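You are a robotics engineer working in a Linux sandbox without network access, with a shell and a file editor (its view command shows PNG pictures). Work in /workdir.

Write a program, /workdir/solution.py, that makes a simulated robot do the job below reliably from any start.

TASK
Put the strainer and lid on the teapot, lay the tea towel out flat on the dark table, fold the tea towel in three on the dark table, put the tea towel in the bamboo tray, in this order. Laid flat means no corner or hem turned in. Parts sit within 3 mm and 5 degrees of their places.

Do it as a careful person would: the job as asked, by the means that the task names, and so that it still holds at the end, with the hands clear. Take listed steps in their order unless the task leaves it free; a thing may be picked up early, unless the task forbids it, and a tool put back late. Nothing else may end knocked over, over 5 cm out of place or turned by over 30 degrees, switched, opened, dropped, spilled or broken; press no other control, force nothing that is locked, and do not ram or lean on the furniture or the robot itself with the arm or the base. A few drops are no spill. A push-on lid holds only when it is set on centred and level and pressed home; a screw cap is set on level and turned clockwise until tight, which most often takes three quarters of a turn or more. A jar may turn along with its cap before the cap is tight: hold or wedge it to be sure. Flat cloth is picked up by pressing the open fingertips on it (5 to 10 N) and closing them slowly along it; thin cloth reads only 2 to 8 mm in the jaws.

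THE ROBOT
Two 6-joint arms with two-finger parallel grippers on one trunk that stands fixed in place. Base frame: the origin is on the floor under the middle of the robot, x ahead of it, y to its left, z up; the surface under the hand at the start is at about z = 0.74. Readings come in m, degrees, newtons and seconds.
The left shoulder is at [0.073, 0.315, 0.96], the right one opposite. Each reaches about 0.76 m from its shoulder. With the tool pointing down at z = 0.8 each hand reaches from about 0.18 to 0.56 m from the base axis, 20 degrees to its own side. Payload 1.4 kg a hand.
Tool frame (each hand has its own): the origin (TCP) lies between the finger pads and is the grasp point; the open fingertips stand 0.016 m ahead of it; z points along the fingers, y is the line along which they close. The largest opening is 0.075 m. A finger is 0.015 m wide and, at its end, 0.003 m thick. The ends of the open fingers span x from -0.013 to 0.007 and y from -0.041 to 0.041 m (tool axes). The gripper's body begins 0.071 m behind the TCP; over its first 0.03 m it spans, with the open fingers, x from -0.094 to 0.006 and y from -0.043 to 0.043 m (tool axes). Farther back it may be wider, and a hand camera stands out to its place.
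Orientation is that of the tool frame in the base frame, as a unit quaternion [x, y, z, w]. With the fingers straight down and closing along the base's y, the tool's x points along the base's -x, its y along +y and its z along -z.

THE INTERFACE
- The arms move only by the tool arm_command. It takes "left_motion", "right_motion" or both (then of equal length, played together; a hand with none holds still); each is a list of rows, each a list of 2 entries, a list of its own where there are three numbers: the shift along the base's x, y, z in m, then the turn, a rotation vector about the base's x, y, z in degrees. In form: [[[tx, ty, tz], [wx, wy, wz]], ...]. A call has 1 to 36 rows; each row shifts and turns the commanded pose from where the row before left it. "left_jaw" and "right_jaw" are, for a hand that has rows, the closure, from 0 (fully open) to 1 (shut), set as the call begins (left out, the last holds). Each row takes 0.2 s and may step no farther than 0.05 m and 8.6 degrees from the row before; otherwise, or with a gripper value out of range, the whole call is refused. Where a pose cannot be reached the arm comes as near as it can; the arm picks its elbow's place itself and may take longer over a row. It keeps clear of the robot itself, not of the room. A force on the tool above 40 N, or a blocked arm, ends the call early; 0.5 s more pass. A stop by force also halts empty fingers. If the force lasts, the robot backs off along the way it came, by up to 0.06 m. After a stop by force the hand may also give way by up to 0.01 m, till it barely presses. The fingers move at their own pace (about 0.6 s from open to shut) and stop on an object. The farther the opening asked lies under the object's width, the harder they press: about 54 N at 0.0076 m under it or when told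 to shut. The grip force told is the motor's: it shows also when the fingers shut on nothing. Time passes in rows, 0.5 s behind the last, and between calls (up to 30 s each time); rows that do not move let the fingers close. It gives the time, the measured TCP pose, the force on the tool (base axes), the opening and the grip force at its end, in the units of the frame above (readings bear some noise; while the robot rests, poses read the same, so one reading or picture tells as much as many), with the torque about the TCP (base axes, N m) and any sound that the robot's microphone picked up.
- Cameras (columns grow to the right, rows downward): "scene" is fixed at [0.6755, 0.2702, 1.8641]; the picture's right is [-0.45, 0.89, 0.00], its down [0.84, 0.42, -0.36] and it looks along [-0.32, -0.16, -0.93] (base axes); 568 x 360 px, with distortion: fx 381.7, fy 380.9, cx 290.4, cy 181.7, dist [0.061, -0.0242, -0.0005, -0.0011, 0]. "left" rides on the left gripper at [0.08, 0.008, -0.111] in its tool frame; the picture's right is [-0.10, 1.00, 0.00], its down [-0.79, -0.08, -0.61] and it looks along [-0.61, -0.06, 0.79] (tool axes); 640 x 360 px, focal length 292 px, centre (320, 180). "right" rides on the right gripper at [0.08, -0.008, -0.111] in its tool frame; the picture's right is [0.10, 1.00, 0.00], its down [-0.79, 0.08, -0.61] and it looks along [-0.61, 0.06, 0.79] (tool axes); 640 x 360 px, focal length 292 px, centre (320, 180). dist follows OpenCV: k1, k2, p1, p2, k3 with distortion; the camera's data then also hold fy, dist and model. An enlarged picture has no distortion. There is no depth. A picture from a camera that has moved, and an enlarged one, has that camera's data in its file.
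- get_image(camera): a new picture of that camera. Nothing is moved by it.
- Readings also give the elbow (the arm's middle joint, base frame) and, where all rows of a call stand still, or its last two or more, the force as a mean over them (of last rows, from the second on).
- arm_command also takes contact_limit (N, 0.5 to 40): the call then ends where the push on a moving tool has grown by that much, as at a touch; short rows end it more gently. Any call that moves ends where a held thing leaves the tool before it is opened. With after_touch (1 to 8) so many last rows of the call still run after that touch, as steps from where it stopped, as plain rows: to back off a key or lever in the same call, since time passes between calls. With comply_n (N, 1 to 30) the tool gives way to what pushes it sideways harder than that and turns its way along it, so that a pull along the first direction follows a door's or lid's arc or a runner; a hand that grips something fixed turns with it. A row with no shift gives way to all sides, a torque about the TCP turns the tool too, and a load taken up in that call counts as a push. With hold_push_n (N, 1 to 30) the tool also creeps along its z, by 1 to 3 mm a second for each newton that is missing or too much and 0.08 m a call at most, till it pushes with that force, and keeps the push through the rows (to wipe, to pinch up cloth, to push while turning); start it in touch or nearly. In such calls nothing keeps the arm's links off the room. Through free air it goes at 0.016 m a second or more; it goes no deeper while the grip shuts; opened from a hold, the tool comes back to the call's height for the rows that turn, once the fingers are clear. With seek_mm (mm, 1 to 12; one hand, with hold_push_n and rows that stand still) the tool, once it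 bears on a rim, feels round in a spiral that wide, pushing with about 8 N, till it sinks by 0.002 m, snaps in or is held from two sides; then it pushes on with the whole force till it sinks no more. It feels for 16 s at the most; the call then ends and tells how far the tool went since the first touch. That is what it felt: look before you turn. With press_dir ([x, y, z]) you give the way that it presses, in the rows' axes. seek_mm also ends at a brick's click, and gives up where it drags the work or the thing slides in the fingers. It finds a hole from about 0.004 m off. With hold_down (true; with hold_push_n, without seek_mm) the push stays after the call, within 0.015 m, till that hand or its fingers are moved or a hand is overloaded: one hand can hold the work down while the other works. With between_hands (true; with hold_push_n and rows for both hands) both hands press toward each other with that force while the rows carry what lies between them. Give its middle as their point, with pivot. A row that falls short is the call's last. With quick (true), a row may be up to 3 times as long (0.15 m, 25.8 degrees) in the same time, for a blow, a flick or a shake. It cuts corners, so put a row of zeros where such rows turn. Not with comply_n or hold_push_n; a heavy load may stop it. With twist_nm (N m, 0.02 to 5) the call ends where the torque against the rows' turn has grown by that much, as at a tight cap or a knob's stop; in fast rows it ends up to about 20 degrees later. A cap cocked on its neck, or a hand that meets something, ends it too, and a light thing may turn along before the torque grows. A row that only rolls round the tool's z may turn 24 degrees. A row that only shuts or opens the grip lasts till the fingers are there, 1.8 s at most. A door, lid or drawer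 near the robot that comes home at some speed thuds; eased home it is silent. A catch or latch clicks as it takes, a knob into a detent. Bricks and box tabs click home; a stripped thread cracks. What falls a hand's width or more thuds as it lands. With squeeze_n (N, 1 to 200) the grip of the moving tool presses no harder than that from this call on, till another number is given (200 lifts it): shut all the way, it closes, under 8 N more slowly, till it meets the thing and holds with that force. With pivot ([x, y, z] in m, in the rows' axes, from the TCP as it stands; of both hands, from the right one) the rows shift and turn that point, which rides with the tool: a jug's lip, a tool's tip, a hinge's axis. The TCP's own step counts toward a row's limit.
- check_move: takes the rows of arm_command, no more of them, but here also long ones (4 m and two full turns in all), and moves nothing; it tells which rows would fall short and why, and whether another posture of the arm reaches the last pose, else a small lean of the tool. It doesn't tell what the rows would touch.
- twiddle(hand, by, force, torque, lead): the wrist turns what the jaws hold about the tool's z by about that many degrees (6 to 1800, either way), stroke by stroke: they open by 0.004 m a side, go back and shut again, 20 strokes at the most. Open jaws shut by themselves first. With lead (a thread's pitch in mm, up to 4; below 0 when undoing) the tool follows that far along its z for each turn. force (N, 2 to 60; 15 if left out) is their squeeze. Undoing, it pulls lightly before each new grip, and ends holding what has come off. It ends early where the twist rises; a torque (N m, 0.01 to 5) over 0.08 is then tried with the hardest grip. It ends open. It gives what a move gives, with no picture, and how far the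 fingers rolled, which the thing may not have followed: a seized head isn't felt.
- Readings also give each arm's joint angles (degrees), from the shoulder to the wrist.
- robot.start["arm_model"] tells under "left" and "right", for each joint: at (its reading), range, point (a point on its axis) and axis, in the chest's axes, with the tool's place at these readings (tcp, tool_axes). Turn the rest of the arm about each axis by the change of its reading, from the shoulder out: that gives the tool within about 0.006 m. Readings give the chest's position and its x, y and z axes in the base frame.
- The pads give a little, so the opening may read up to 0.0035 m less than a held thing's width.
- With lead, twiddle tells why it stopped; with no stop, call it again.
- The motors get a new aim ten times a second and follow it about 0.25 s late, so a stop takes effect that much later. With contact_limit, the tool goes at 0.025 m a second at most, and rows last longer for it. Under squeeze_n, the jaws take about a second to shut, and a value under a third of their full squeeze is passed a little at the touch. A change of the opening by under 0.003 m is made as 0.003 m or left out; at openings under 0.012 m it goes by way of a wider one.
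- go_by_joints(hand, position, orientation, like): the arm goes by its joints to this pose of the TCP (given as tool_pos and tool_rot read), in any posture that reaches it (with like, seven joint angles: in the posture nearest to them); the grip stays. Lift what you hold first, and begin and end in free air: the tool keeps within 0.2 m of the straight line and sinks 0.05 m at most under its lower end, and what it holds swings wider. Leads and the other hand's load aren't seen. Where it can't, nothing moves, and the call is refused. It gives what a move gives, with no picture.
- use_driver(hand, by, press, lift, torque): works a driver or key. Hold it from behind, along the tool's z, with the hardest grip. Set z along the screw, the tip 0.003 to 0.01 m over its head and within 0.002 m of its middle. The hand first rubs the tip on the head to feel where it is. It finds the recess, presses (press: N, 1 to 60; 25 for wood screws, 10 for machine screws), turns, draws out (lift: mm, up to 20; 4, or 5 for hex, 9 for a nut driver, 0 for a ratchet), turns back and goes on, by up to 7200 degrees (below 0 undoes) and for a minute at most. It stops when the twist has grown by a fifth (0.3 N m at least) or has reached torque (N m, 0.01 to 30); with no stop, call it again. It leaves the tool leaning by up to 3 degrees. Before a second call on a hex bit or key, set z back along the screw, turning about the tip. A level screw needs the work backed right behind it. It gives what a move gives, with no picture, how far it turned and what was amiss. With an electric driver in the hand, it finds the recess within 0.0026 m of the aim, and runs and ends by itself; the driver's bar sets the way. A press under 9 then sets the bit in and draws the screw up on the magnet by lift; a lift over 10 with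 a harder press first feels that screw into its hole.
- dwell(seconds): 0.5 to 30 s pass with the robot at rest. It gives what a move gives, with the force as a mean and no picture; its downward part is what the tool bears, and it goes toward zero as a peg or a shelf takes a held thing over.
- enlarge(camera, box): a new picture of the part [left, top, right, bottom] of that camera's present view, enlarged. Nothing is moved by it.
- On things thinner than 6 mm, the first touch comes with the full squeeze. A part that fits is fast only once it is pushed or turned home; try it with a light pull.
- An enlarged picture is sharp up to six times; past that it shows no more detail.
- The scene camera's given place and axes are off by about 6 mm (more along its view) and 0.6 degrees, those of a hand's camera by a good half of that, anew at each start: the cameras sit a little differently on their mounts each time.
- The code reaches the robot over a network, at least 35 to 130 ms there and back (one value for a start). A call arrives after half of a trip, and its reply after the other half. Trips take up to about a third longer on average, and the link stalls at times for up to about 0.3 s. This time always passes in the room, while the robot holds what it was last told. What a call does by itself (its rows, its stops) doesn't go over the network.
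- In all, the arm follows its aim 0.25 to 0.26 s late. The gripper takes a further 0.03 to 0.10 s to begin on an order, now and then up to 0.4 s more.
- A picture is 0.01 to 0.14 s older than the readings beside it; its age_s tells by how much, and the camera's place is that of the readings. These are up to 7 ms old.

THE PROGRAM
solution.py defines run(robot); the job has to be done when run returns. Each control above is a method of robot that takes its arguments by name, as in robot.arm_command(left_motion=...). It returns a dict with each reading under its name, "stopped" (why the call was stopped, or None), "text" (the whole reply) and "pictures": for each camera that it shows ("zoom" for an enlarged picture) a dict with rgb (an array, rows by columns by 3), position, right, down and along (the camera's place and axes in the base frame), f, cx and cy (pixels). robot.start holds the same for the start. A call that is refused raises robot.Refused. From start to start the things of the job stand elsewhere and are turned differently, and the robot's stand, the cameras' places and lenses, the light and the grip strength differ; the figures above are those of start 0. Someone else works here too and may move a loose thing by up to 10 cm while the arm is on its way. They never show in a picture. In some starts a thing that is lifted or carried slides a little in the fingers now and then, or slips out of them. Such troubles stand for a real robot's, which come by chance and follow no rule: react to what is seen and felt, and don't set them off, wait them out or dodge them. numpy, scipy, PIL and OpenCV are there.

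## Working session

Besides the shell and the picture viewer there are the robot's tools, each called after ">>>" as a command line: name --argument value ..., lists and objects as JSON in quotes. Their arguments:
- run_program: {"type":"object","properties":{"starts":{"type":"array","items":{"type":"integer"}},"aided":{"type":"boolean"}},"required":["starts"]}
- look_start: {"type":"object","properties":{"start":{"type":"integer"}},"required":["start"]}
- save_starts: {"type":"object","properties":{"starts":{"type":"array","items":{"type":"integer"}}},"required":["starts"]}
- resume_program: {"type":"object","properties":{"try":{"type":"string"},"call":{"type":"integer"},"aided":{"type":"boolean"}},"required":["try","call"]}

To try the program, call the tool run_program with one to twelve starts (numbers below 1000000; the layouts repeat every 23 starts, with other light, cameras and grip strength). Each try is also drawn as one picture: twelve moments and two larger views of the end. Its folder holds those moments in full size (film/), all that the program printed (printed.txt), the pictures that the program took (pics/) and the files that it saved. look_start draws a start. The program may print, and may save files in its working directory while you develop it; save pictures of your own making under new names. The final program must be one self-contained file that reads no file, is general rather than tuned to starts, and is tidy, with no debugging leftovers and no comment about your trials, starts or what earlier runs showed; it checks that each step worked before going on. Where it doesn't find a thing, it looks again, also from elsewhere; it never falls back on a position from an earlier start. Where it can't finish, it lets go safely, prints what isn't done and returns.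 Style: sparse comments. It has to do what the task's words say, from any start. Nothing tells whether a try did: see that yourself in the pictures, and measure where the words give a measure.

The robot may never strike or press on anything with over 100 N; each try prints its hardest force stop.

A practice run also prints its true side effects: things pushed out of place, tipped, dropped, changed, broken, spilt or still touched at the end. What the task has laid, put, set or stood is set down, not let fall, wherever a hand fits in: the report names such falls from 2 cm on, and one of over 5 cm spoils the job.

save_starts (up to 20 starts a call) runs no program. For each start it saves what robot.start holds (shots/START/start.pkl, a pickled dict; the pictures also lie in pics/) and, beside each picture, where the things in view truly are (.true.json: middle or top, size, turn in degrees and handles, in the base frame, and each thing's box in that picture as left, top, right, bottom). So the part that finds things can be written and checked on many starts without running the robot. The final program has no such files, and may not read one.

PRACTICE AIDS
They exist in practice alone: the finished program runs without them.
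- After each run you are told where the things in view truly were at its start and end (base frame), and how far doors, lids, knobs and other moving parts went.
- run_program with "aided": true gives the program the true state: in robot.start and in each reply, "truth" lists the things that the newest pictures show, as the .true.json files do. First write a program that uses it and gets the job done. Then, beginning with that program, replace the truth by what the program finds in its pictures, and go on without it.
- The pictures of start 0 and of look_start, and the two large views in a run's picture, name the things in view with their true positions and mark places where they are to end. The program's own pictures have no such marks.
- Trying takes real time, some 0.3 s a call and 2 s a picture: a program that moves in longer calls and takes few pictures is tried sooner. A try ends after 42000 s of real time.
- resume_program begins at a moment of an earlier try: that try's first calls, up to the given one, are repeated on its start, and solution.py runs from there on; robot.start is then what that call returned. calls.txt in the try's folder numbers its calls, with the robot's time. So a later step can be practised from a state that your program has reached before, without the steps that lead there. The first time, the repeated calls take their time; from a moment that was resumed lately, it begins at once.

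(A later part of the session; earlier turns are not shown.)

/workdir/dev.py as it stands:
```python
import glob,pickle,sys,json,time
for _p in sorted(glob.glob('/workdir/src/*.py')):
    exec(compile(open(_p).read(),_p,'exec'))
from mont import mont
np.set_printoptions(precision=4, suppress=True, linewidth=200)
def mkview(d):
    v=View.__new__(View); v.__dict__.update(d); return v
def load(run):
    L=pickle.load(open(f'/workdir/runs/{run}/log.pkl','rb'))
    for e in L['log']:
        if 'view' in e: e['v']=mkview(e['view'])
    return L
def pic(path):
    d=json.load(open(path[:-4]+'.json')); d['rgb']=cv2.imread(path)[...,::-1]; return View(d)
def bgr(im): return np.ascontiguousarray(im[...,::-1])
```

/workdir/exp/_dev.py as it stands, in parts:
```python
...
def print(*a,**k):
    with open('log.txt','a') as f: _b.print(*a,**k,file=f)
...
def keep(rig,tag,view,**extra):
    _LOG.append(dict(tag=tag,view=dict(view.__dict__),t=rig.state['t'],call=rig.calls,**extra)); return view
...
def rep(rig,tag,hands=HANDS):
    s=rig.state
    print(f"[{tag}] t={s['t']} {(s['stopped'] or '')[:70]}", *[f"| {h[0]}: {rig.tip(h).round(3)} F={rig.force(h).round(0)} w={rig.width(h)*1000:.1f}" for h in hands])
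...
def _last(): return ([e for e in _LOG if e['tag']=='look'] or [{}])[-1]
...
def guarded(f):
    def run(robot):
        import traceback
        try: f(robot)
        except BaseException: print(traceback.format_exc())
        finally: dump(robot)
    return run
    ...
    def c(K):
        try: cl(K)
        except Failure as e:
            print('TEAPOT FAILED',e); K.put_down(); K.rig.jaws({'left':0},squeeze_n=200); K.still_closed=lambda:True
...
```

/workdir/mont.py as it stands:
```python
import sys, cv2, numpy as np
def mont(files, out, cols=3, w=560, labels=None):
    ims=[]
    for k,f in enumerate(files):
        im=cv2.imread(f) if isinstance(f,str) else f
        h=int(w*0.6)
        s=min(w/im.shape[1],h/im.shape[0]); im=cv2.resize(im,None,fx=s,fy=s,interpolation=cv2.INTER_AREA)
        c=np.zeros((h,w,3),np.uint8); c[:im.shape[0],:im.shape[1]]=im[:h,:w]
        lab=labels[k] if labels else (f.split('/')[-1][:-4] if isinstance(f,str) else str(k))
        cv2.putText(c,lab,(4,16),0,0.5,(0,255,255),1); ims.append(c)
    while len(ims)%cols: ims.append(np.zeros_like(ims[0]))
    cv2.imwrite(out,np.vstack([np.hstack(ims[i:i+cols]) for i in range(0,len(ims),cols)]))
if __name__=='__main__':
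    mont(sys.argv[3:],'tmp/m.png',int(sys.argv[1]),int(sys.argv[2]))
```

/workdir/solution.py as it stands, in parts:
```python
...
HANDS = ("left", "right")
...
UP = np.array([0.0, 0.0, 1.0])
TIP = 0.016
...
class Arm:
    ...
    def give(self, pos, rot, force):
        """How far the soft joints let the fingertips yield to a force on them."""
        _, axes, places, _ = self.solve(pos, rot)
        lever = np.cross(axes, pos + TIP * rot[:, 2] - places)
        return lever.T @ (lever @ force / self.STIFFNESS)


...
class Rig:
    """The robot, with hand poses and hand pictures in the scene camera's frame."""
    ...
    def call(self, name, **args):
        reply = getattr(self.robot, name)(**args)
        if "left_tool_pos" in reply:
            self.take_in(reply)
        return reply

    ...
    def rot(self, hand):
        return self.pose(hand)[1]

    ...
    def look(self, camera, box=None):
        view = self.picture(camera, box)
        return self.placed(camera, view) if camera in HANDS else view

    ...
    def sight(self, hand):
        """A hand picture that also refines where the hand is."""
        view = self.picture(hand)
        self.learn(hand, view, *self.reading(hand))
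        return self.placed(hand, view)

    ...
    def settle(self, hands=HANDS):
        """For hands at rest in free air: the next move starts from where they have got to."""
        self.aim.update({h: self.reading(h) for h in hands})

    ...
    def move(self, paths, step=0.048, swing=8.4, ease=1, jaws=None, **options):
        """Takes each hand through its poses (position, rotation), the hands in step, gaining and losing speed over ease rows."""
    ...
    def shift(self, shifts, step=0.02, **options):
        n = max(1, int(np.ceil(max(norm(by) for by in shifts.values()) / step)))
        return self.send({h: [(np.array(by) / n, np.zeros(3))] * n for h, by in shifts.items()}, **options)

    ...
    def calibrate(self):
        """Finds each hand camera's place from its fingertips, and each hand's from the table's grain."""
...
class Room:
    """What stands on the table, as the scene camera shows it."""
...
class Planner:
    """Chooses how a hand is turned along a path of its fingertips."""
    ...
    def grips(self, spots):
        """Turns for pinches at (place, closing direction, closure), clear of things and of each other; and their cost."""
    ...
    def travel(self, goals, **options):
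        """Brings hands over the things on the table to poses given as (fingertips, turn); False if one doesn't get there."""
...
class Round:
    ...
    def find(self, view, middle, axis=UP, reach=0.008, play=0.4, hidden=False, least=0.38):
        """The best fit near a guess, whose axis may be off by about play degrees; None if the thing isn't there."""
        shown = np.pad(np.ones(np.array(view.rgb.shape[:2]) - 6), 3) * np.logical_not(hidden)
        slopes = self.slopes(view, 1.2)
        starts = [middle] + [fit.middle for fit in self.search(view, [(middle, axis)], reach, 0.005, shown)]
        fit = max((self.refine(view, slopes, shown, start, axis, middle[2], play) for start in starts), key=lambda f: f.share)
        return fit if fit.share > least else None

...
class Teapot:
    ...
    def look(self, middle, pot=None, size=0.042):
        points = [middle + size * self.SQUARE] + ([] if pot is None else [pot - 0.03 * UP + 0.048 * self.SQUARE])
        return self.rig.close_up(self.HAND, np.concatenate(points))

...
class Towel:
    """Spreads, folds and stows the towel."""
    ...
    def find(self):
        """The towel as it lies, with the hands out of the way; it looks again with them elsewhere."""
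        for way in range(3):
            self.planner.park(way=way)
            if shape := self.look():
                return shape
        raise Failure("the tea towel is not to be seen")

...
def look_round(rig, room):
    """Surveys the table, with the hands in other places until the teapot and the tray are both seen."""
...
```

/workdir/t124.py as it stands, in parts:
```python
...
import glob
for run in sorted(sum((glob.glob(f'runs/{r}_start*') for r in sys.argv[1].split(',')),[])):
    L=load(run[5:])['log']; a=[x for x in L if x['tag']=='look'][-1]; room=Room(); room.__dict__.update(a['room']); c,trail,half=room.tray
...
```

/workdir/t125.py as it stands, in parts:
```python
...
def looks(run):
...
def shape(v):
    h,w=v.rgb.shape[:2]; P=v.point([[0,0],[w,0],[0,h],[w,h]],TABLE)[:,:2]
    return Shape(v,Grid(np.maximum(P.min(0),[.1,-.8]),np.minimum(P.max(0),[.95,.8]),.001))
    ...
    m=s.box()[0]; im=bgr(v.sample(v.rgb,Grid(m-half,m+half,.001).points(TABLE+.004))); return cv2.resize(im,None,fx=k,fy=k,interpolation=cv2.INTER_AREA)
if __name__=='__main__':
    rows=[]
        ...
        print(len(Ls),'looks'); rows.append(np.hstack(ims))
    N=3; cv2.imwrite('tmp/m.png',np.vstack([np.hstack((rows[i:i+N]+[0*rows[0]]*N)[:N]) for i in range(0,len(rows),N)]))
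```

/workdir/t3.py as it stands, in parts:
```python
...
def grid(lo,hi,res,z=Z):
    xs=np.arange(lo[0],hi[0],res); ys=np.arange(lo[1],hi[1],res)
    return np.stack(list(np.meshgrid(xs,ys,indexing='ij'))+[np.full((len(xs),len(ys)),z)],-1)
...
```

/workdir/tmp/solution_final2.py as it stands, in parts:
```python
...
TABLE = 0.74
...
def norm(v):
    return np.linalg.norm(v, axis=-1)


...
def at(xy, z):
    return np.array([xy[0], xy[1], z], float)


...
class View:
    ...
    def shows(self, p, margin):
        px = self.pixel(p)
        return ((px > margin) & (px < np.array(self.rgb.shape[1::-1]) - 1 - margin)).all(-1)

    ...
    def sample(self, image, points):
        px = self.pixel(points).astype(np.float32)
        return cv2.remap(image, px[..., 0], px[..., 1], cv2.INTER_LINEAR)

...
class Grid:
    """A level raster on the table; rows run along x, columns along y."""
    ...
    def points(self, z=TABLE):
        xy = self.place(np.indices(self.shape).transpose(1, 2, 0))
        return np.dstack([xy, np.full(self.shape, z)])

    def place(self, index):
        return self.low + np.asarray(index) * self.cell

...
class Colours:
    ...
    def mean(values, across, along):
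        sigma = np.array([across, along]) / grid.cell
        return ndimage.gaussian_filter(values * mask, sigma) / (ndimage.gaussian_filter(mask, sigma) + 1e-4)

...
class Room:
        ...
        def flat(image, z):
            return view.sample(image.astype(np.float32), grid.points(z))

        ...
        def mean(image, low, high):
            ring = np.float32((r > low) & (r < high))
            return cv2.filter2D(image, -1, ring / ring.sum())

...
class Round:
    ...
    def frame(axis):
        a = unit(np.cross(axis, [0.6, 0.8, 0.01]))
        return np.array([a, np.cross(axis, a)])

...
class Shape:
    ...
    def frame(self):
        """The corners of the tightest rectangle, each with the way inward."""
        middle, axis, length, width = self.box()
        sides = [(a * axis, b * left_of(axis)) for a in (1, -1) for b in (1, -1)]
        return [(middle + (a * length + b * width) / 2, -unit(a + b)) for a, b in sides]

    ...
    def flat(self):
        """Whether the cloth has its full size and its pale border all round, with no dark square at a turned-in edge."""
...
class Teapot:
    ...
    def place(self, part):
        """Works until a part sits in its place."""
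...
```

View /workdir/tmp/m2.png

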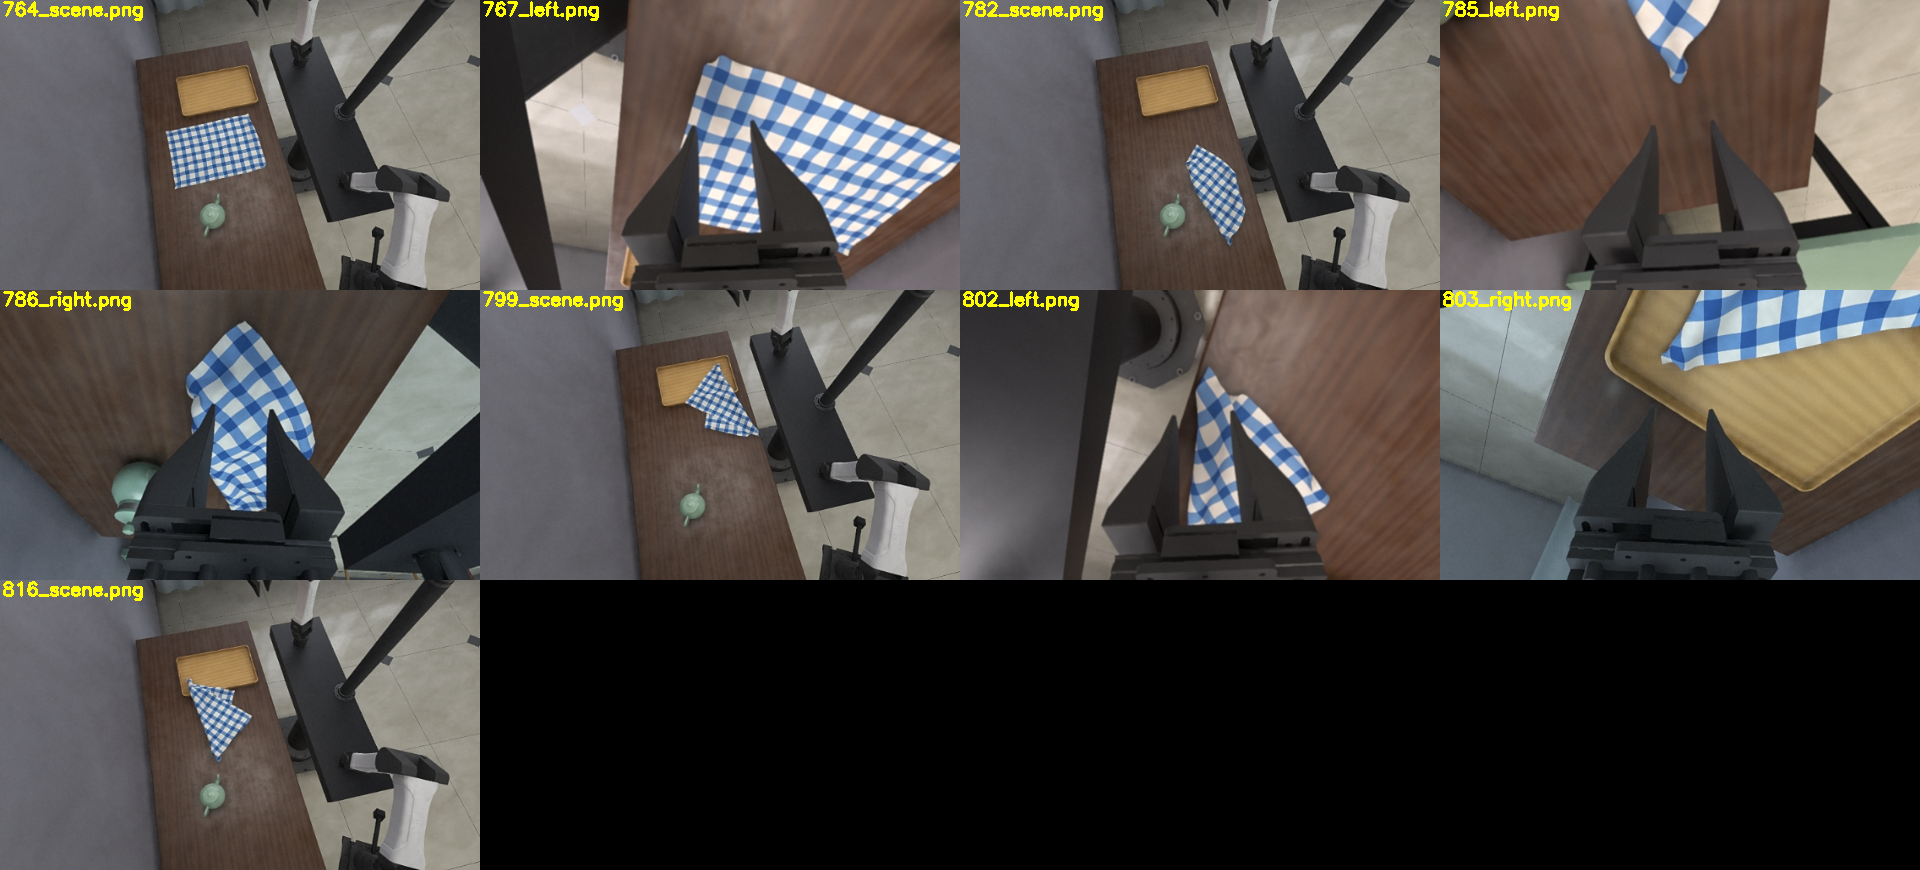

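```bash
cd /workdir; python3 - <<'E'
import cv2,numpy as np,glob,os,json
P='runs/088_start450/pics/'
fs=[f for f in sorted(glob.glob(P+'*.png'),key=lambda f:int(os.path.basename(f).split('_')[0])) if 816<=int(os.path.basename(f).split('_')[0])<=859 and 'zoom' not in f]
ims=[]
for f in fs:
    im=cv2.imread(f); im=cv2.resize(im,(480,290)); j=json.load(open(f[:-3]+'json'))
    cv2.putText(im,os.path.basename(f),(2,15),0,0.6,(0,255,255),2); ims.append(im); print(os.path.basename(f),j.get('position'),j.get('along'),j.get('right'))
N=4; cv2.imwrite('tmp/m2.png',np.vstack([np.hstack((ims[i:i+N]+[0*ims[0]]*N)[:N]) for i in range(0,len(ims),N)]))
E
sed -n 808,858p runs/088_start450/calls.txt | awk '{printf "%s:%s:%s  ",$1,$2,substr($4,1,5)}'; cat src/c_rig.py
```

```text
816_scene.png [0.4854, 0.3905, 1.8133] [-0.0765, -0.3298, -0.9409] [-0.9741, 0.226, 0.0]
819_right.png [0.2775, -0.2994, 1.0777] [0.8206, 0.0945, -0.5636] [-0.1487, 0.9876, -0.0508]
822_left.png [0.5197, 0.0739, 0.9893] [0.1732, 0.5864, -0.7912] [-0.9577, 0.2875, 0.0035]
823_right.png [0.2498, -0.0445, 0.9544] [0.8313, 0.171, -0.5289] [-0.2338, 0.9708, -0.0536]
837_scene.png [0.4854, 0.3905, 1.8133] [-0.0765, -0.3298, -0.9409] [-0.9741, 0.226, 0.0]
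840_left.png [0.377, 0.0997, 0.986] [0.4964, 0.3466, -0.7959] [-0.548, 0.8361, 0.0223]
841_right.png [0.3821, -0.08, 0.9874] [0.5106, -0.3559, -0.7827] [0.5815, 0.8134, 0.0096]
858_scene.png [0.4854, 0.3905, 1.8133] [-0.0765, -0.3298, -0.9409] [-0.9741, 0.226, 0.0]
808:1471.2:arm_c  809:1475.7:arm_c  810:1478.1:arm_c  811:1479.3:arm_c  812:1483.4:arm_c  813:1483.5:get_i  814:1484.0:enlar  815:1488.2:arm_c  816:1488.3:get_i  817:1488.9:get_i  818:1490.9:arm_c  819:1492.7:arm_c  820:1498.4:arm_c  821:1500.0:arm_c  822:1501.3:arm_c  823:1503.0:arm_c  824:1508.8:arm_c  825:1513.2:arm_c  826:1514.0:arm_c  827:1514.9:arm_c  828:1515.9:arm_c  829:1518.7:arm_c  830:1523.5:arm_c  831:1524.8:arm_c  832:1526.0:arm_c  833:1530.0:arm_c  834:1530.1:get_i  835:1530.6:enlar  836:1534.5:arm_c  837:1534.5:get_i  838:1535.1:get_i  839:1536.7:arm_c  840:1538.7:arm_c  841:1544.5:arm_c  842:1549.3:arm_c  843:1550.1:arm_c  844:1550.9:arm_c  845:1551.7:arm_c  846:1553.9:arm_c  847:1558.2:arm_c  848:1560.0:arm_c  849:1561.2:arm_c  850:1565.4:arm_c  851:1565.5:get_i  852:1565.9:enlar  853:1573.6:arm_c  854:1573.7:get_i  855:1575.6:arm_c  856:1577.8:arm_c  857:1579.2:arm_c  858:1580.2:arm_c  

class Rig:
    """The robot, with hand poses and hand pictures in the scene camera's frame."""

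    FINGERTIPS = np.array([[0.0055, -0.0404, TIP], [0.0055, 0.0404, TIP]])
    ASIDE = (62, 0.27), (72, 0.36), (10, 0.23)

    def __init__(self, robot):
        self.robot = robot
        self.state, self.latest, self.slipped = None, {}, set()
        self.take_in(robot.start)
        chest = np.array(robot.start["chest position"])
        self.arms = {h: Arm(robot.start["arm_model"][h], chest) for h in HANDS}
        self.drift = {h: Drift(self.arms[h]) for h in HANDS}
        self.mount = {h: np.zeros(3) for h in HANDS}
        self.first = {name: (View(pic), self.latest.get(name)) for name, pic in robot.start["pictures"].items()}
        self.gains = {name: balance(view, name in HANDS) for name, (view, _) in self.first.items()}
        self.ground = Ground()
        self.aim = {h: self.reading(h) for h in HANDS}

    def take_in(self, reply):
        self.state = reply
        for h in HANDS:
            self.latest[h] = np.array(reply[h + "_tool_pos"]), Rotation.from_quat(reply[h + "_tool_rot"]).as_matrix()

    def call(self, name, **args):
        reply = getattr(self.robot, name)(**args)
        if "left_tool_pos" in reply:
            self.take_in(reply)
        return reply

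    def reading(self, hand):
        return self.latest[hand]

    def pose(self, hand):
        pos, rot = self.reading(hand)
        error = self.drift[hand].predict(pos, rot)[0]
        return pos + error[3:] / 1000, turn(error[:3]) @ rot

    def pos(self, hand):
        return self.pose(hand)[0]

    def tip(self, hand):
        pos, rot = self.pose(hand)
        return pos + TIP * rot[:, 2]

    def rot(self, hand):
        return self.pose(hand)[1]

    def as_read(self, hand, pos, rot):
        error = self.drift[hand].predict(pos, rot)[0]
        return pos - error[3:] / 1000, turn(-error[:3]) @ rot

    def width(self, hand):
        return self.state[hand + "_gripper_width"]

    def squeeze(self, hand):
        return self.state[hand + "_gripper_force"]

    def picture(self, camera, box=None):
        if box is None:
            view = View(self.call("get_image", camera=camera)["pictures"][camera])
        else:
            view = View(self.call("enlarge", camera=camera, box=[int(round(b)) for b in box])["pictures"]["zoom"])
        view.rgb = np.clip(view.rgb * self.gains[camera] + 0.5, 0, 255).astype(np.uint8)
        if camera in HANDS:
            first, (pos, rot) = self.first[camera]
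            change = view.rot @ first.rot.T
            self.latest[camera] = view.pos + change @ (pos - first.pos), change @ rot
            view.pos = view.pos + change @ rot @ self.mount[camera]
        return view

    def placed(self, hand, view):
        pos, rot = self.reading(hand)
        return view.moved(self.drift[hand].predict(pos, rot)[0], pos)

    def look(self, camera, box=None):
        view = self.picture(camera, box)
        return self.placed(camera, view) if camera in HANDS else view

    def close_up(self, camera, points):
        """An enlarged picture that just holds the given points."""
        whole, then = self.first[camera]
        if camera in HANDS:
            pos, rot = self.pose(camera)
            points = then[0] + ((points - pos) @ rot - self.mount[camera]) @ then[1].T
        px = whole.pixel(points).reshape(-1, 2)
        size = np.array(whole.rgb.shape[1::-1])
        half = size / 2 * np.clip((np.ptp(px, axis=0) / size).max(), 1 / 6, 1)
        middle = np.clip((px.min(0) + px.max(0)) / 2, half, size - half)
        return self.look(camera, np.r_[middle - half, middle + half])

    def learn(self, hand, view, pos, rot):
        mean, spread = self.drift[hand].predict(pos, rot)
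        if found := self.ground.locate(view, pos, mean, spread * 2):
            self.drift[hand].add(pos, rot, *found)

    def sight(self, hand):
        """A hand picture that also refines where the hand is."""
        view = self.picture(hand)
        self.learn(hand, view, *self.reading(hand))
        return self.placed(hand, view)

    def fit_mount(self, hand, shots):
        tips = fingertips([view for view, _, _ in shots])
        if tips is None:
            return False
        view, pos, rot = shots[0]

        def residual(shift):
            return np.r_[(view.pixel(pos + (self.FINGERTIPS - shift / 1000) @ rot.T) - tips).ravel(), shift / 4]

        fit = optimize.least_squares(residual, np.zeros(3))
        if abs(fit.fun).max() > 3:
            return False
        self.mount[hand] = self.mount[hand] + fit.x / 1000
        for view, _, rot in shots:
            view.pos = view.pos + rot @ fit.x / 1000
        return True

    def settle(self, hands=HANDS):
        """For hands at rest in free air: the next move starts from where they have got to."""
        self.aim.update({h: self.reading(h) for h in hands})

    def send(self, rows, jaws=None, **options):
        """Plays rows of any number; returns why they were stopped, if they were."""
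        self.slipped -= set(jaws or ())
        for first in range(0, len(next(iter(rows.values()))), 36):
            args = {h + "_motion": [[np.round(t, 5).tolist(), np.round(w, 3).tolist()]
                                    for t, w in r[first:first + 36]] for h, r in rows.items()}
            args.update({h + "_jaw": float(j) for h, j in (jaws or {}).items()})
            reply = self.call("arm_command", **args, **options)
            stopped = reply["stopped"] or ("fell short" if "out of reach" in reply["text"] else None)
            if stopped:
                self.slipped |= {h for h in HANDS if f"({h} hand): the held thing left" in stopped}
                self.settle(rows)
                return stopped
            for h, r in rows.items():
                for t, w in r[first:first + 36]:
                    self.aim[h] = self.aim[h][0] + t, turn(w) @ self.aim[h][1]
        return None

    def move(self, paths, step=0.048, swing=8.4, ease=1, jaws=None, **options):
        """Takes each hand through its poses (position, rotation), the hands in step, gaining and losing speed over ease rows."""
        keys = {h: [self.aim[h]] + [self.as_read(h, *pose) for pose in path] for h, path in paths.items()}
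        places = {h: np.array([pos for pos, _ in k]) for h, k in keys.items()}
        turns = {h: Rotation.from_matrix([rot for _, rot in k]) for h, k in keys.items()}
        legs = np.max([np.maximum(norm(np.diff(places[h], axis=0)) / step,
                                  np.degrees((turns[h][1:] * turns[h][:-1].inv()).magnitude()) / swing) for h in keys], 0)
        clock = np.r_[0, np.cumsum(legs + 1e-6)]
        pace = np.cumsum(np.convolve(np.ones(int(np.ceil(clock[-1]))), np.ones(ease)))
        ticks = np.r_[0, pace / pace[-1] * clock[-1]]
        rows = {}
        for h in keys:
            spots = np.stack([np.interp(ticks, clock, c) for c in places[h].T], 1)
            rots = Slerp(clock, turns[h])(ticks)
            rows[h] = list(zip(np.diff(spots, axis=0), (rots[1:] * rots[:-1].inv()).as_rotvec(degrees=True)))
        return self.send(rows, jaws, **options)

    def shift(self, shifts, step=0.02, **options):
        n = max(1, int(np.ceil(max(norm(by) for by in shifts.values()) / step)))
        return self.send({h: [(np.array(by) / n, np.zeros(3))] * n for h, by in shifts.items()}, **options)

    def jaws(self, closure, rows=1, **options):
        return self.send({h: [(np.zeros(3), np.zeros(3))] * rows for h in closure}, closure, **options)

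    def polar(self, hand, angle, radius, z, lean=0.0):
        """A pose by its bearing (outward is positive) and distance from the arm's foot."""
        yaw = angle if hand == "left" else -angle
        return at(self.arms[hand].base + radius * heading(yaw), z), tool(yaw, lean)

    def rise(self, way=0):
        """Takes both hands aside, above anything on the table, to one of several places."""
        self.move({h: [self.polar(h, *self.ASIDE[way % 3], 0.98)] for h in HANDS})

    def calibrate(self):
        """Finds each hand camera's place from its fingertips, and each hand's from the table's grain."""
        for x in (0.35, 0.6):
            for y in (-0.35, 0.0, 0.35):
                self.ground.add(self.close_up("scene", Grid([x - 0.14, y - 0.18], [x + 0.28, y + 0.36], 0.02).points()[:15, :19]))
        shots = {h: [] for h in HANDS}
        for angle, radius, z in ((10, 0.3, 0.97), (-10, 0.36, 0.93), (-25, 0.42, 0.9)):
            self.move({h: [self.polar(h, angle, radius, z)] for h in HANDS}, jaws=dict.fromkeys(HANDS, 0))
            for h in HANDS:
                shots[h].append((self.picture(h), *self.reading(h)))
        for h in HANDS:
            self.fit_mount(h, shots[h])
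            for shot in shots[h]:
                self.learn(h, *shot)
```

View /workdir/tmp/m2.png

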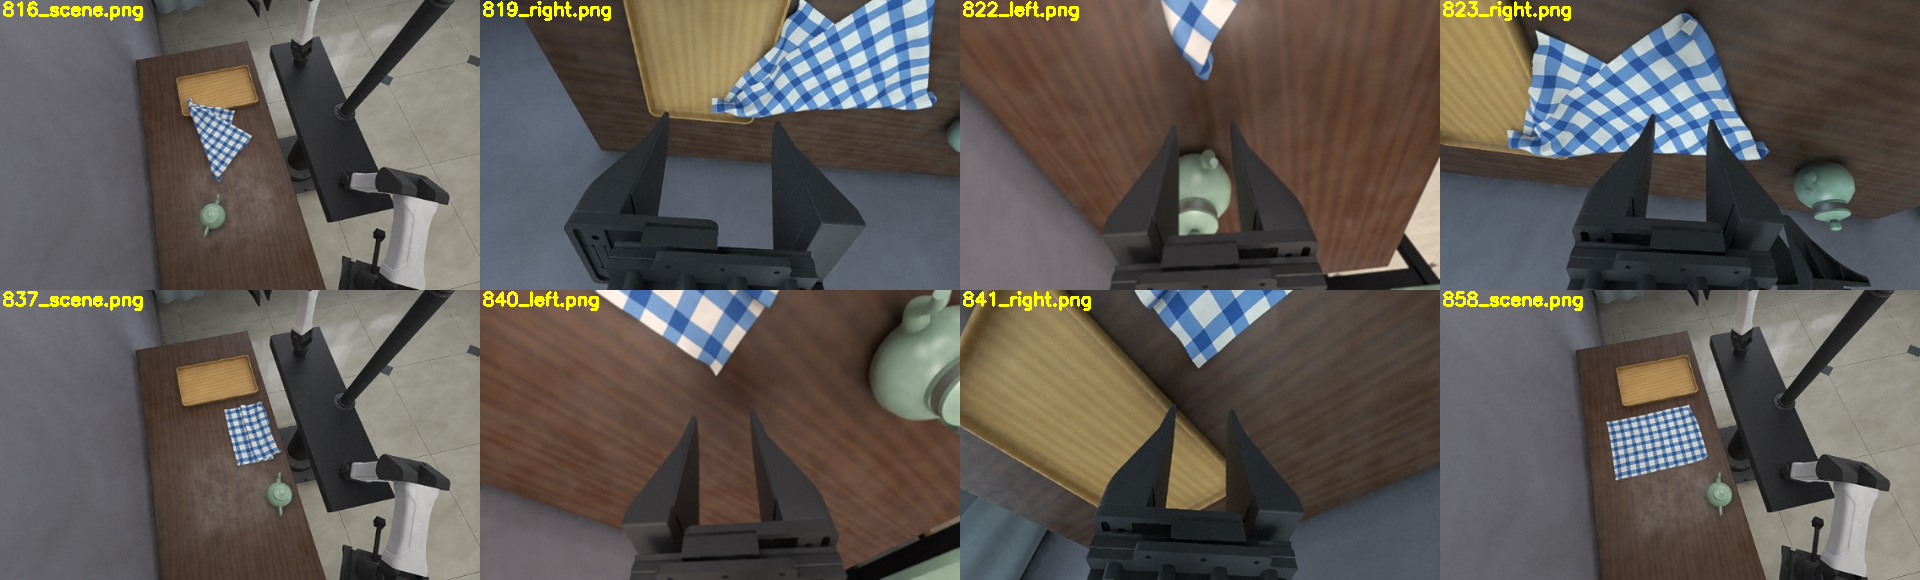

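```bash
cd /workdir; cat > t134.py <<'E'
# reach of each corner tip beyond its dark square, in all near-flat looks
from t125 import *
from multiprocessing import Pool
import pickle
def reach(s,p,i):
    dark=s.grid.place(np.argwhere((s.dye>.8)&s.mask)); dark=dark[norm(dark-p-.03*i)<.04]
    if len(dark)<20: return 0,0
    first=dark[np.argsort(dark@i)[10]]; sq=dark[norm(dark-first-.008*i)<.02].mean(0)
    o=s.outline[norm(s.outline-sq)<.05]; return ((sq-o)@i).max(), 0
def job(run):
    out=[]
    try: Ls=looks(run)
    except Exception: return out
    for n,v in Ls:
        s=shape(v)
        if s.area>.112 and s.flat():
            for k,(p,i) in enumerate(s.frame()):
                if not v.shows(np.array([at(p,TABLE)]),6).all(): continue
                out.append((reach(s,p,i)[0],run[-3:],n,k,bgr(v.sample(v.rgb,Grid(p+.025*i-.04,p+.025*i+.04,.0006).points(TABLE+.003)))[:132,:132].copy()))
    return out
if __name__=='__main__':
    runs=sorted(sum((glob.glob(f'runs/{r}_start*') for r in ('043','044','070','087','088')),[]))
    R=sorted(sum(Pool(8).map(job,runs),[]),key=lambda r:r[0]); print(len(R),len({(r[1],r[2]) for r in R}),np.round(1000*np.percentile([r[0] for r in R],[2,5,10,20,50,90]),1))
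    ims=[]
    for r,run,n,k,im in R[:40]: cv2.putText(im,f'{run}.{n}.{k} {1000*r:.0f}',(2,12),0,0.42,(0,255,255),1); ims.append(im)
    N=10; cv2.imwrite('tmp/m.png',np.vstack([np.hstack((ims[i:i+N]+[0*ims[0]]*N)[:N]) for i in range(0,len(ims),N)]))
E
nproc; time python3 t134.py
```

```text
2
294 75 [19.2 20.4 21.7 25.2 27.7 29.3]
real	1m0.450s
user	1m48.024s
sys	0m5.752s
```

View /workdir/tmp/m.png

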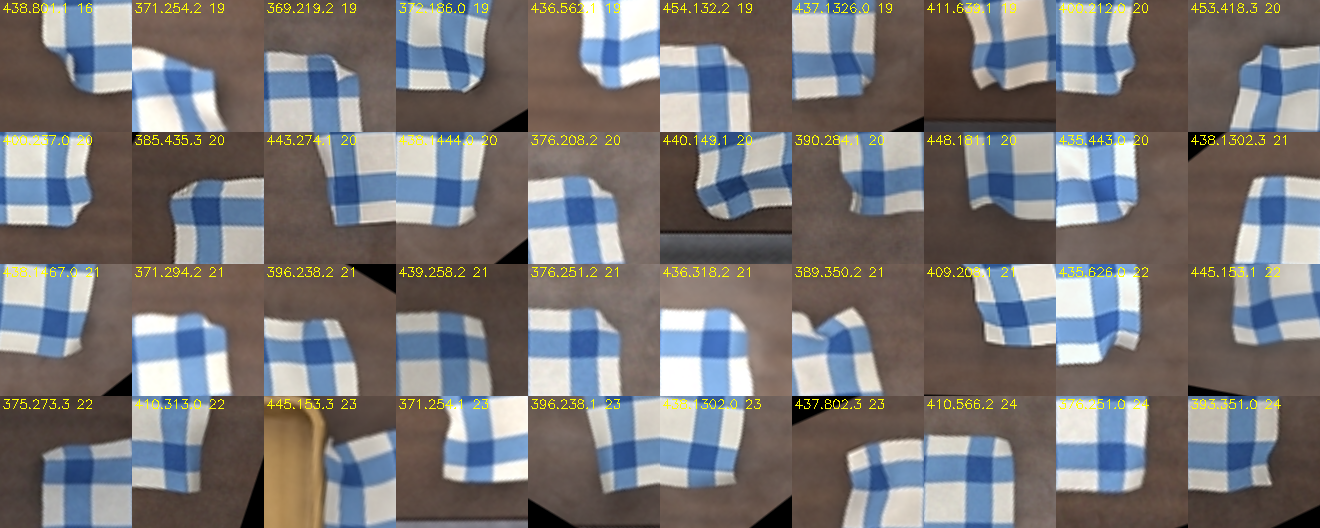

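```bash
cd /workdir; cat exp/_res.py; cat build.py; sed -n 1,200p exp/_dev.py | cut -c1-200 | head -90; sed -n 120,135p runs/088_start454/calls.txt; ls runs/088_start454/pics | grep png | sed -n '/^12[0-9]/,/^14/p' | tr '\n' ' '
```

```text
import os as _os, glob as _glob
def resumed(robot,run):
    L=_pk.load(open(f'/workdir/runs/{run}/log.pkl','rb')); start=dict(L['start']); start['pictures']=_pk.load(open(f'/workdir/shots/{run[9:]}/start.pkl','rb'))['pictures']
    class P:
        def __getattr__(s,n): return start if n=='start' else getattr(robot,n)
    rig=Rig(P()); rig.call('dwell',seconds=0.5); rig.settle()
    room=Room(); room.__dict__.update([e for e in L['log'] if 'room' in e][0]['room']); planner=Planner(rig,room)
    f=sorted(_glob.glob(f'/workdir/runs/*{run[3:]}/cal.pkl'))
    if f:
        c=_pk.load(open(f[0],'rb')); rig.mount=c['mount']; rig.ground.__dict__.update(c['ground'])
        for h in HANDS: rig.drift[h].__dict__.update(c[h])
    else:
        rig.rise(); rig.calibrate()
        c=dict(mount=rig.mount,ground=dict(grain=rig.ground.grain),**{h:{k:v for k,v in rig.drift[h].__dict__.items() if k!='arm'} for h in HANDS})
        _pk.dump(c,open('cal.pkl','wb'))
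    return rig,room,planner,Towel(rig,room,planner)
def job(jobs,first):
    """by the number of finished tries from number first on"""
    k=len({f.split('/')[-2][:3] for f in _glob.glob('/workdir/runs/*/log.pkl') if int(f.split('/')[-2][:3])>=first})
    print('JOB',k,jobs[k%len(jobs)],_time.strftime('%H:%M:%S')); return jobs[k%len(jobs)]
import sys,glob
files=sorted(glob.glob('src/*.py'))+(['exp/_dev.py']+sys.argv[1:] if len(sys.argv)>1 else [])
open('solution.py','w').write(''.join(open(f).read() for f in files))
compile(open('solution.py').read(),'solution.py','exec')

Rig.force=lambda s,h:np.array(s.state.get(h+'_mean force') or s.state[h+'_wrist_force'])
import time as _time, json as _json, pickle as _pk, builtins as _b
np.set_printoptions(precision=4, suppress=True, linewidth=200)
_T0=_time.time(); _LOG=[]; _RIG=[]
def print(*a,**k):
    with open('log.txt','a') as f: _b.print(*a,**k,file=f)
def truth(rig,name,reply=None):
    for t in (reply or rig.state).get('truth',[]):
        if t['name']==name: return t
def keep(rig,tag,view,**extra):
    _LOG.append(dict(tag=tag,view=dict(view.__dict__),t=rig.state['t'],call=rig.calls,**extra)); return view
def dump(robot): _pk.dump(dict(log=_LOG,start={k:v for k,v in robot.start.items() if k!='pictures'}),open('log.pkl','wb'))
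def rep(rig,tag,hands=HANDS):
    s=rig.state
    print(f"[{tag}] t={s['t']} {(s['stopped'] or '')[:70]}", *[f"| {h[0]}: {rig.tip(h).round(3)} F={rig.force(h).round(0)} w={rig.width(h)*1000:.1f}" for h in hands])
def tow(t):
    if t: print('    truth',np.round(t['own_corners'],3).tolist(),'open',t['lies_open'],'top',t['top_z'])
_call=Rig.call
def _counted(self,name,**a):
    self.calls=getattr(self,'calls',0)+1
    if not _RIG: _RIG.append(self)
    t0=self.state['t']; r=_call(self,name,**a); self.last=r
    if name=='arm_command':
        with open('moves.txt','a') as f:
            hs=[h for h in HANDS if h+'_motion' in a]
            _b.print(self.calls,f"t={r['t']:.0f} n={len(a[hs[0]+'_motion'])}",*[f"| {h[0]} tip={self.tip(h).round(3)} lag={((self.aim[h][0]+np.sum([x[0] for x in a[h+'_motion']],0)-self.reading(h)[0])
    return r
Rig.call=_counted
def _snap(T,tag):
    rig=T.rig; p=np.mean([rig.tip(h) for h in T.grips],0)
    pts=np.array([[p[0]+a,p[1]+b,z] for a in(-.15,.15) for b in(-.22,.22) for z in(TABLE,p[2])])
    keep(rig,'~'+tag,rig.close_up('scene',pts)); rep(rig,tag,list(T.grips))
    if tag in('low','pinched'): hand_pics(T,tag)
Towel.snap=_snap
_look=Towel.look
def _klook(T):
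    cu=T.rig.close_up; rig=T.rig
    def f(*a):
        v=cu(*a)
        if a[0]!='scene': return v
        keep(rig,'held' if T.grips else 'look',v,truth=truth(rig,'tea towel',rig.last),room={k:v for k,v in T.room.__dict__.items() if k!='cloth'}); return v
    rig.close_up=f
    try: s=_look(T)
    finally: del rig.close_up
    if s:
        fl=s.flat(); print(f"LOOK {sum(e['tag']=='look' for e in _LOG)-1}{'h' if T.grips else ''} t={rig.state['t']:.0f} real={_time.time()-_T0:.0f} call={rig.calls} area={s.area:.3f} box={np.round(s.
    return s
Towel.look=_klook
def _trace(cls,name,after=None,show=lambda r:r):
    f=getattr(cls,name)
    def g(self,*a,**k):
        n=len(_LOG)
        try: r=f(self,*a,**k)
        except Mishap:
            print('  ',name,'MISHAP t',self.rig.state['t']); raise
        print('  ',name,'->',show(r),'t',self.rig.state['t'])
        if cls is Towel and name not in('choose','stretch','pinch','spread'):
            for e in [e for e in _LOG[:n] if e['tag']=='look'][-1:]: e['did']=e.get('did','')+name+' '
        if after: after(self,r)
        return r
    setattr(cls,name,g)
def _note(T,pick): _last()['pick']={h:tuple(c) for h,c in pick.items()}
_trace(Towel,'choose',_note,lambda r:{h[0]:(c.tip.round(2),round(float(c.trust),2),c.flat) for h,c in r.items()})
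_trace(Towel,'stretch',show=lambda r:round(r,3))
for _n in ('lay_flat','lay','trail_out','fold','stow','put_down'): _trace(Towel,_n)
_jaws=Rig.jaws
def _kjaws(rig,c,**k):
    z0={h:(rig.tip(h)[2],rig.force(h)[2],np.degrees(np.arccos(-rig.rot(h)[2,2])),rig.width(h)) for h in c}
    r=_jaws(rig,c,**k)
    for h in c:
        if c[h]==1: print('    SHUT',h[0],'z=%.3f F=%.0f lean=%.0f open=%.0f'%(*z0[h][:3],z0[h][3]*1000),'w=%.1f'%(rig.width(h)*1000),getattr(rig,'kind',{}).get(h,''))
    return r
Rig.jaws=_kjaws
_rng=np.random.default_rng(int(_time.time()*1e3)%100000)
def _last(): return ([e for e in _LOG if e['tag']=='look'] or [{}])[-1]
def _variant(T,name,options):
    k=int(_rng.integers(len(options))); _last().setdefault('variant',{})[name]=k; print('    VARIANT',name,k); return options[k]
Towel.variant=_variant
_press=Towel.press
def _kpress(T,spots,*a):
    T.rig.kind={}
    for h,s in spots.items():
        c=T.corners[h]; kind=(round(float(norm(s[0]-c.tip))*1000),round(float(np.degrees(np.arccos(min(1,abs(s[1]@c.inward)))))),s[2],bool(c.flat))
        T.rig.kind[h]=kind; _last().setdefault('kinds',{}).setdefault(h,[]).append(kind)
    return _press(T,spots,*a)
Towel.press=_kpress
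def hand_pics(T,tag):
    for h in T.grips: keep(T.rig,'hand'+tag,T.rig.look(h,[160,90,480,270]),hand=h)
_find=Round.find
120 182.2 s arm_command
121 183.8 s arm_command
122 185.0 s arm_command
123 189.3 s arm_command
124 189.3 s get_image
125 189.9 s enlarge
126 193.1 s arm_command
127 193.1 s get_image
128 195.0 s arm_command
129 196.6 s arm_command
130 198.8 s arm_command
131 201.1 s arm_command
132 202.3 s arm_command
133 204.3 s arm_command
134 206.4 s arm_command
135 208.3 s arm_command
```

```bash
cd /workdir; sed -n 90,200p exp/_dev.py | cut -c1-220; cat exp/_stow.py | head -40 | cut -c1-220; ls runs/088_start454/pics | grep png | awk -F_ '$1>118 && $1<152' | tr '\n' ' '; ls shots | tr '\n' ' ' | cut -c1-400; cat dev.py | head -30
```

```text
_find=Round.find
def _kfind(self,view,middle,*a,least=0.38,**k):
    r=_find(self,view,middle,*a,least=-1,**k); n=[x for x in ('POT','BELLY','FLANGE','STRAINER','LID','FALLEN_STRAINER','FALLEN_LID') if globals()[x] is self][0]
    print('      find',n,((r.middle-middle)*1000).round(1),np.degrees(r.axis[:2]).round(1),round(r.share,2),'' if r.share>least else 'NONE')
    if _RIG and r.share<least+.05 and sum(e['tag']==n for e in _LOG)<12: keep(_RIG[0],n,view,middle=middle,args=(a,k))
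    return r if r.share>least else None
Round.find=_kfind
def tr(rig,tag):
    if 'truth' in rig.robot.start:
        r=rig.call('get_image',camera='scene')
        print('   TEA',tag,'t',rig.state['t'],*[(t['name'][-4:],t['centre'],t['tilt']) for t in r.get('truth',[]) if t['name'] in('teapot','tea strainer','teapot lid')])
for _n in ('take','align','insert','move_aside','locate','set_upright','put_down','still_closed','check'): _trace(Teapot,_n)
_trace(Teapot,'swing',show=lambda r:(r[1][:,2].round(2),r[2].round(2),r[3][:,2].round(2)))
_trace(Teapot,'set_down',lambda K,r:tr(K.rig,'down'))
_poses=Round.poses
def _kposes(self,view,guesses,*a):
    r=_poses(self,view,guesses,*a); print('      poses',[(round(f.share,2),f.middle.round(3),f.axis.round(2)) for f in r[:2]])
    if _RIG and sum(e['tag']=='poses' for e in _LOG)<14: keep(_RIG[0],'poses',view,fits=[tuple(f) for f in r],lid=self is FALLEN_LID,truth=_RIG[0].last.get('truth'))
    return r
Round.poses=_kposes
_trace(Teapot,'put_on',lambda K,r:tr(K.rig,'put'))
_trace(Teapot,'survey',lambda K,r:(print('    ',K.room.parts,K.room.pot),tr(K.rig,'survey')))
_run=run
def guarded(f):
    def run(robot):
        import traceback
        try: f(robot)
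        except BaseException: print(traceback.format_exc())
        finally: dump(robot)
    return run
def limit(seconds):
    f=Towel.finish; Towel.finish=lambda T,s:f(T,seconds-T.rig.state['t'])
def go_on(seconds):
    """dev only: bounded teapot time, then the towel anyway"""
    loc=Teapot.locate; cl=Teapot.close
    def l(K,*a):
        if K.rig.state['t']>seconds and len(K.placed)<2: raise Failure('teapot time')
        return loc(K,*a)
    def c(K):
        try: cl(K)
        except Failure as e:
            print('TEAPOT FAILED',e); K.put_down(); K.rig.jaws({'left':0},squeeze_n=200); K.still_closed=lambda:True
    Teapot.locate=l; Teapot.close=c
for _n in ('scoop','nudge'): _trace(Towel,_n)
def corners(T,tag):
    r=T.rig.call('get_image',camera='scene'); t=truth(T.rig,'tea towel',r)
    if t: print('  CORNERS',tag,'z',T.rig.rot('right')[:,2].round(2),((np.array(t['own_corners'])-T.rig.tip('right'))*1000).round().astype(int).tolist())
def ends(T):
    middle,axis,length,_=T.find().box(); axis=axis*np.sign(axis[1]); return middle-axis*length/2,axis
def grab(T,end,axis,inset,angle,closure):
    T.ways=lambda pick,h:[(end+inset*axis,heading(bearing(axis)+angle),closure)]
    ok=T.pinch({'right':Corner(end,axis,1,False)}); del T.ways
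    return ok
def scoop2(T,end,axis,tilts=(45,45,45),force=1,side=0,depth=.035,back=.014,across=0,first=0.0,closure=.2):
    rig,hand=T.rig,'right'; level=tool(bearing(axis)-90); end=end+side*left_of(axis)
    def pose(along,z,tilt,s=0):
        rot=turn(at(-tilt*left_of(axis),0))@level
        pos=at(end+along*axis+s*left_of(axis),TABLE+z)+rot@[0,(0.003+.0375*(1-closure))*np.sign(rot[2,1]),-TIP]
        return pos-rig.arms[hand].give(pos,rot,UP*force*(z<0)),rot
    t=tilts[0]; pos,rot=pose(-back,0.09,t)
    T.planner.travel({hand:(pos+TIP*rot[:,2],rot)},jaws={hand:closure}); rig.sight(hand)
    rig.move({hand:[pose(-back,0.026,t)]},step=0.04); rig.settle([hand])
    rig.move({hand:[pose(-back,0,t),pose(-back,-0.006,t)]},step=0.008)
    low=-0.006-np.clip(0.007-(rig.reading(hand)[0][2]-rig.aim[hand][0][2]),0,0.006)
    rig.move({hand:[pose(-back,low,t),pose(first,low,tilts[1]),pose(depth,low,tilts[2],across)]},step=0.005,swing=3,hold_push_n=force,press_dir=[0,0,-1])
    keep(rig,'handopen',rig.look(hand,[160,90,480,270]))
    rig.jaws({hand:1},rows=2); rig.settle([hand])
    T.grips,T.corners={hand:level},{hand:Corner(end,axis,1,False)}
def hold(T,spot,axis):
    spots={'left':(spot,left_of(axis),0.1)}; rots=T.planner.grips(spots)[0]; T.corners={'left':Corner(spot,axis,1,False)}
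    T.planner.travel({'left':(at(spot,T.HOVER),rots['left'])},jaws={'left':.1}); T.rig.sight('left'); T.press(spots,rots)
def unhold(T):
    T.rig.settle(['left']); T.rig.shift({'left':.04*UP}); T.planner.park(['left'])
def carry_in(T,end,axis,pinched=False,pitch=45,lat=0,start=.32,back=.108):
    centre,trail,_=T.room.tray; top,spot=end+0.09*axis+[0.03,0],centre-back*trail
    T.snap('pinched')
    T.sweep({'right':end},axis,[(0.06,0.06)],T.pitched(axis,40*(not pinched)),step=0.02); keep(T.rig,'handlift',T.rig.look('right')); corners(T,'lift')
    T.sweep({'right':end},axis,[(0.07,0.2)],T.pitched(axis,15),step=0.035)
    T.carry({'right':[at(top,TABLE+0.33)]},T.pitched(unit(top-T.rig.arms['right'].base),pitch),step=0.035)
    def pts(way): return {'right':[at(spot+a*trail+lat*s*left_of(trail),TABLE+z) for a,z,s in way]}
    T.carry(pts([(start,.315,1)]),T.pitched(trail,pitch))
    T.rig.call('dwell',seconds=0.8); T.snap('hung'); corners(T,'hung')
    T.carry(pts([(start,.275,1),(.24,.22,.3),(.12,.125,0),(.04,.045,0),(0,.011,0)]),T.pitched(trail,0),step=.03)
131_scene.png 132_zoom.png 134_left.png 135_right.png 141_scene.png 142_zoom.png 148_scene.png 149_zoom.png 151_right.png 0 1 10 11 12 13 14 15 16 17 18 19 2 20 21 22 23 24 25 26 27 28 29 3 30 31 32 326 33 334 34 35 36 37 38 39 397 4 404 407 418 435 5 6 7 8 9 
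import glob,pickle,sys,json,time
for _p in sorted(glob.glob('/workdir/src/*.py')):
    exec(compile(open(_p).read(),_p,'exec'))
from mont import mont
np.set_printoptions(precision=4, suppress=True, linewidth=200)
def mkview(d):
    v=View.__new__(View); v.__dict__.update(d); return v
def load(run):
    L=pickle.load(open(f'/workdir/runs/{run}/log.pkl','rb'))
    for e in L['log']:
        if 'view' in e: e['v']=mkview(e['view'])
    return L
def pic(path):
    d=json.load(open(path[:-4]+'.json')); d['rgb']=cv2.imread(path)[...,::-1]; return View(d)
def bgr(im): return np.ascontiguousarray(im[...,::-1])
```

>>> save_starts --starts '[454,453]'

```text
shots/454: start.pkl, pics/000_scene.true.json, pics/000_right.true.json, pics/000_left.true.json
shots/453: start.pkl, pics/000_scene.true.json, pics/000_right.true.json, pics/000_left.true.json
```

```bash
cd /workdir; sed -n 100,125p runs/088_start454/calls.txt | awk '{printf "%s:%s:%s  ",$1,$2,substr($4,1,5)}'; cat > exp/e34.py <<'E'
def fresh(robot,start):
    st=_pk.load(open(f'/workdir/shots/{start}/start.pkl','rb'))
    class P:
        def __getattr__(s,n): return st if n=='start' else getattr(robot,n)
    rig=Rig(P()); rig.call('dwell',seconds=0.5); rig.settle()
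    room=Room(); planner=Planner(rig,room); room.loose=set(); room.pot_top=TABLE+.1
    look_round(rig,room); rig.calibrate()
    return Towel(rig,room,planner)
def square(s,p,i):
    dark=s.grid.place(np.argwhere((s.dye>.8)&s.mask)); dark=dark[norm(dark-p-.03*i)<.04]
    first=dark[np.argsort(dark@i)[10]]; sq=dark[norm(dark-first-.008*i)<.02].mean(0)
    return sq,((sq-s.outline[norm(s.outline-sq)<.05])@i).max()
def state(T):
    s=T.find(); c=np.array(_last()['truth']['own_corners']); R=[(*square(s,p,i),i) for p,i in s.frame()]
    print('REACH',[round(1000*r[1]) for r in R],'z',[round(1000*(c[norm(c[:,:2]-r[0]).argmin(),2]-TABLE)) for r in R],'true reach',[round(1000*(r[0]-c[norm(c[:,:2]-r[0]).argmin(),:2])@r[2]) for r in R])
    return min(R,key=lambda r:r[1])
def stroke(T,sq,i,secs,force,high=.005,out=.023):
    rig=T.rig; hand=min(HANDS,key=lambda h:T.reach(h,sq)); rot=T.planner.grips({hand:(sq,i,1)})[0][hand]
    def pose(a,z,f=0):
        pos=at(sq-a*i,TABLE+z)-TIP*rot[:,2]; return pos-rig.arms[hand].give(pos,rot,f*UP),rot
    T.planner.travel({hand:(at(sq,T.HOVER),rot)},jaws={hand:.95}); rig.sight(hand)
    rig.move({hand:[pose(-.005,.03)]},step=.04); rig.settle([hand])
    rig.move({hand:[pose(-.005,high)]},step=.008); rig.settle([hand]); rep(rig,'low',[hand]); keep(rig,'handa',rig.look(hand,[160,90,480,270]))
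    rig.move({hand:[pose(out,high)]},step=.006); rep(rig,'out',[hand]); keep(rig,'handb',rig.look(hand,[160,90,480,270]))
    rig.move({hand:[pose(out,-.006,force)]},step=.005); rig.call('dwell',seconds=secs); rep(rig,'held',[hand]); keep(rig,'handc',rig.look(hand,[160,90,480,270]))
    rig.settle([hand]); rig.shift({hand:.04*UP}); keep(rig,'handd',rig.look(hand,[160,90,480,270]))
def _exp(robot):
    T=fresh(robot,454)
    for secs,force in ((2,6),(12,6),(25,14)):
        sq,r,i=state(T)
        if r>.025: break
        print('STROKE',secs,force,sq,i); stroke(T,sq,i,secs,force)
    state(T)
run=guarded(_exp)
E
python3 build.py exp/e34.py
```

```text
100:144.8:arm_c  101:145.6:arm_c  102:146.4:arm_c  103:147.2:arm_c  104:149.9:arm_c  105:154.3:arm_c  106:155.5:arm_c  107:156.6:arm_c  108:164.2:arm_c  109:164.2:get_i  110:164.8:enlar  111:169.0:arm_c  112:169.1:get_i  113:169.7:get_i  114:171.8:arm_c  115:173.8:arm_c  116:175.3:arm_c  117:177.7:arm_c  118:177.7:get_i  119:177.8:enlar  120:182.2:arm_c  121:183.8:arm_c  122:185.0:arm_c  123:189.3:arm_c  124:189.3:get_i  125:189.9:enlar  
```

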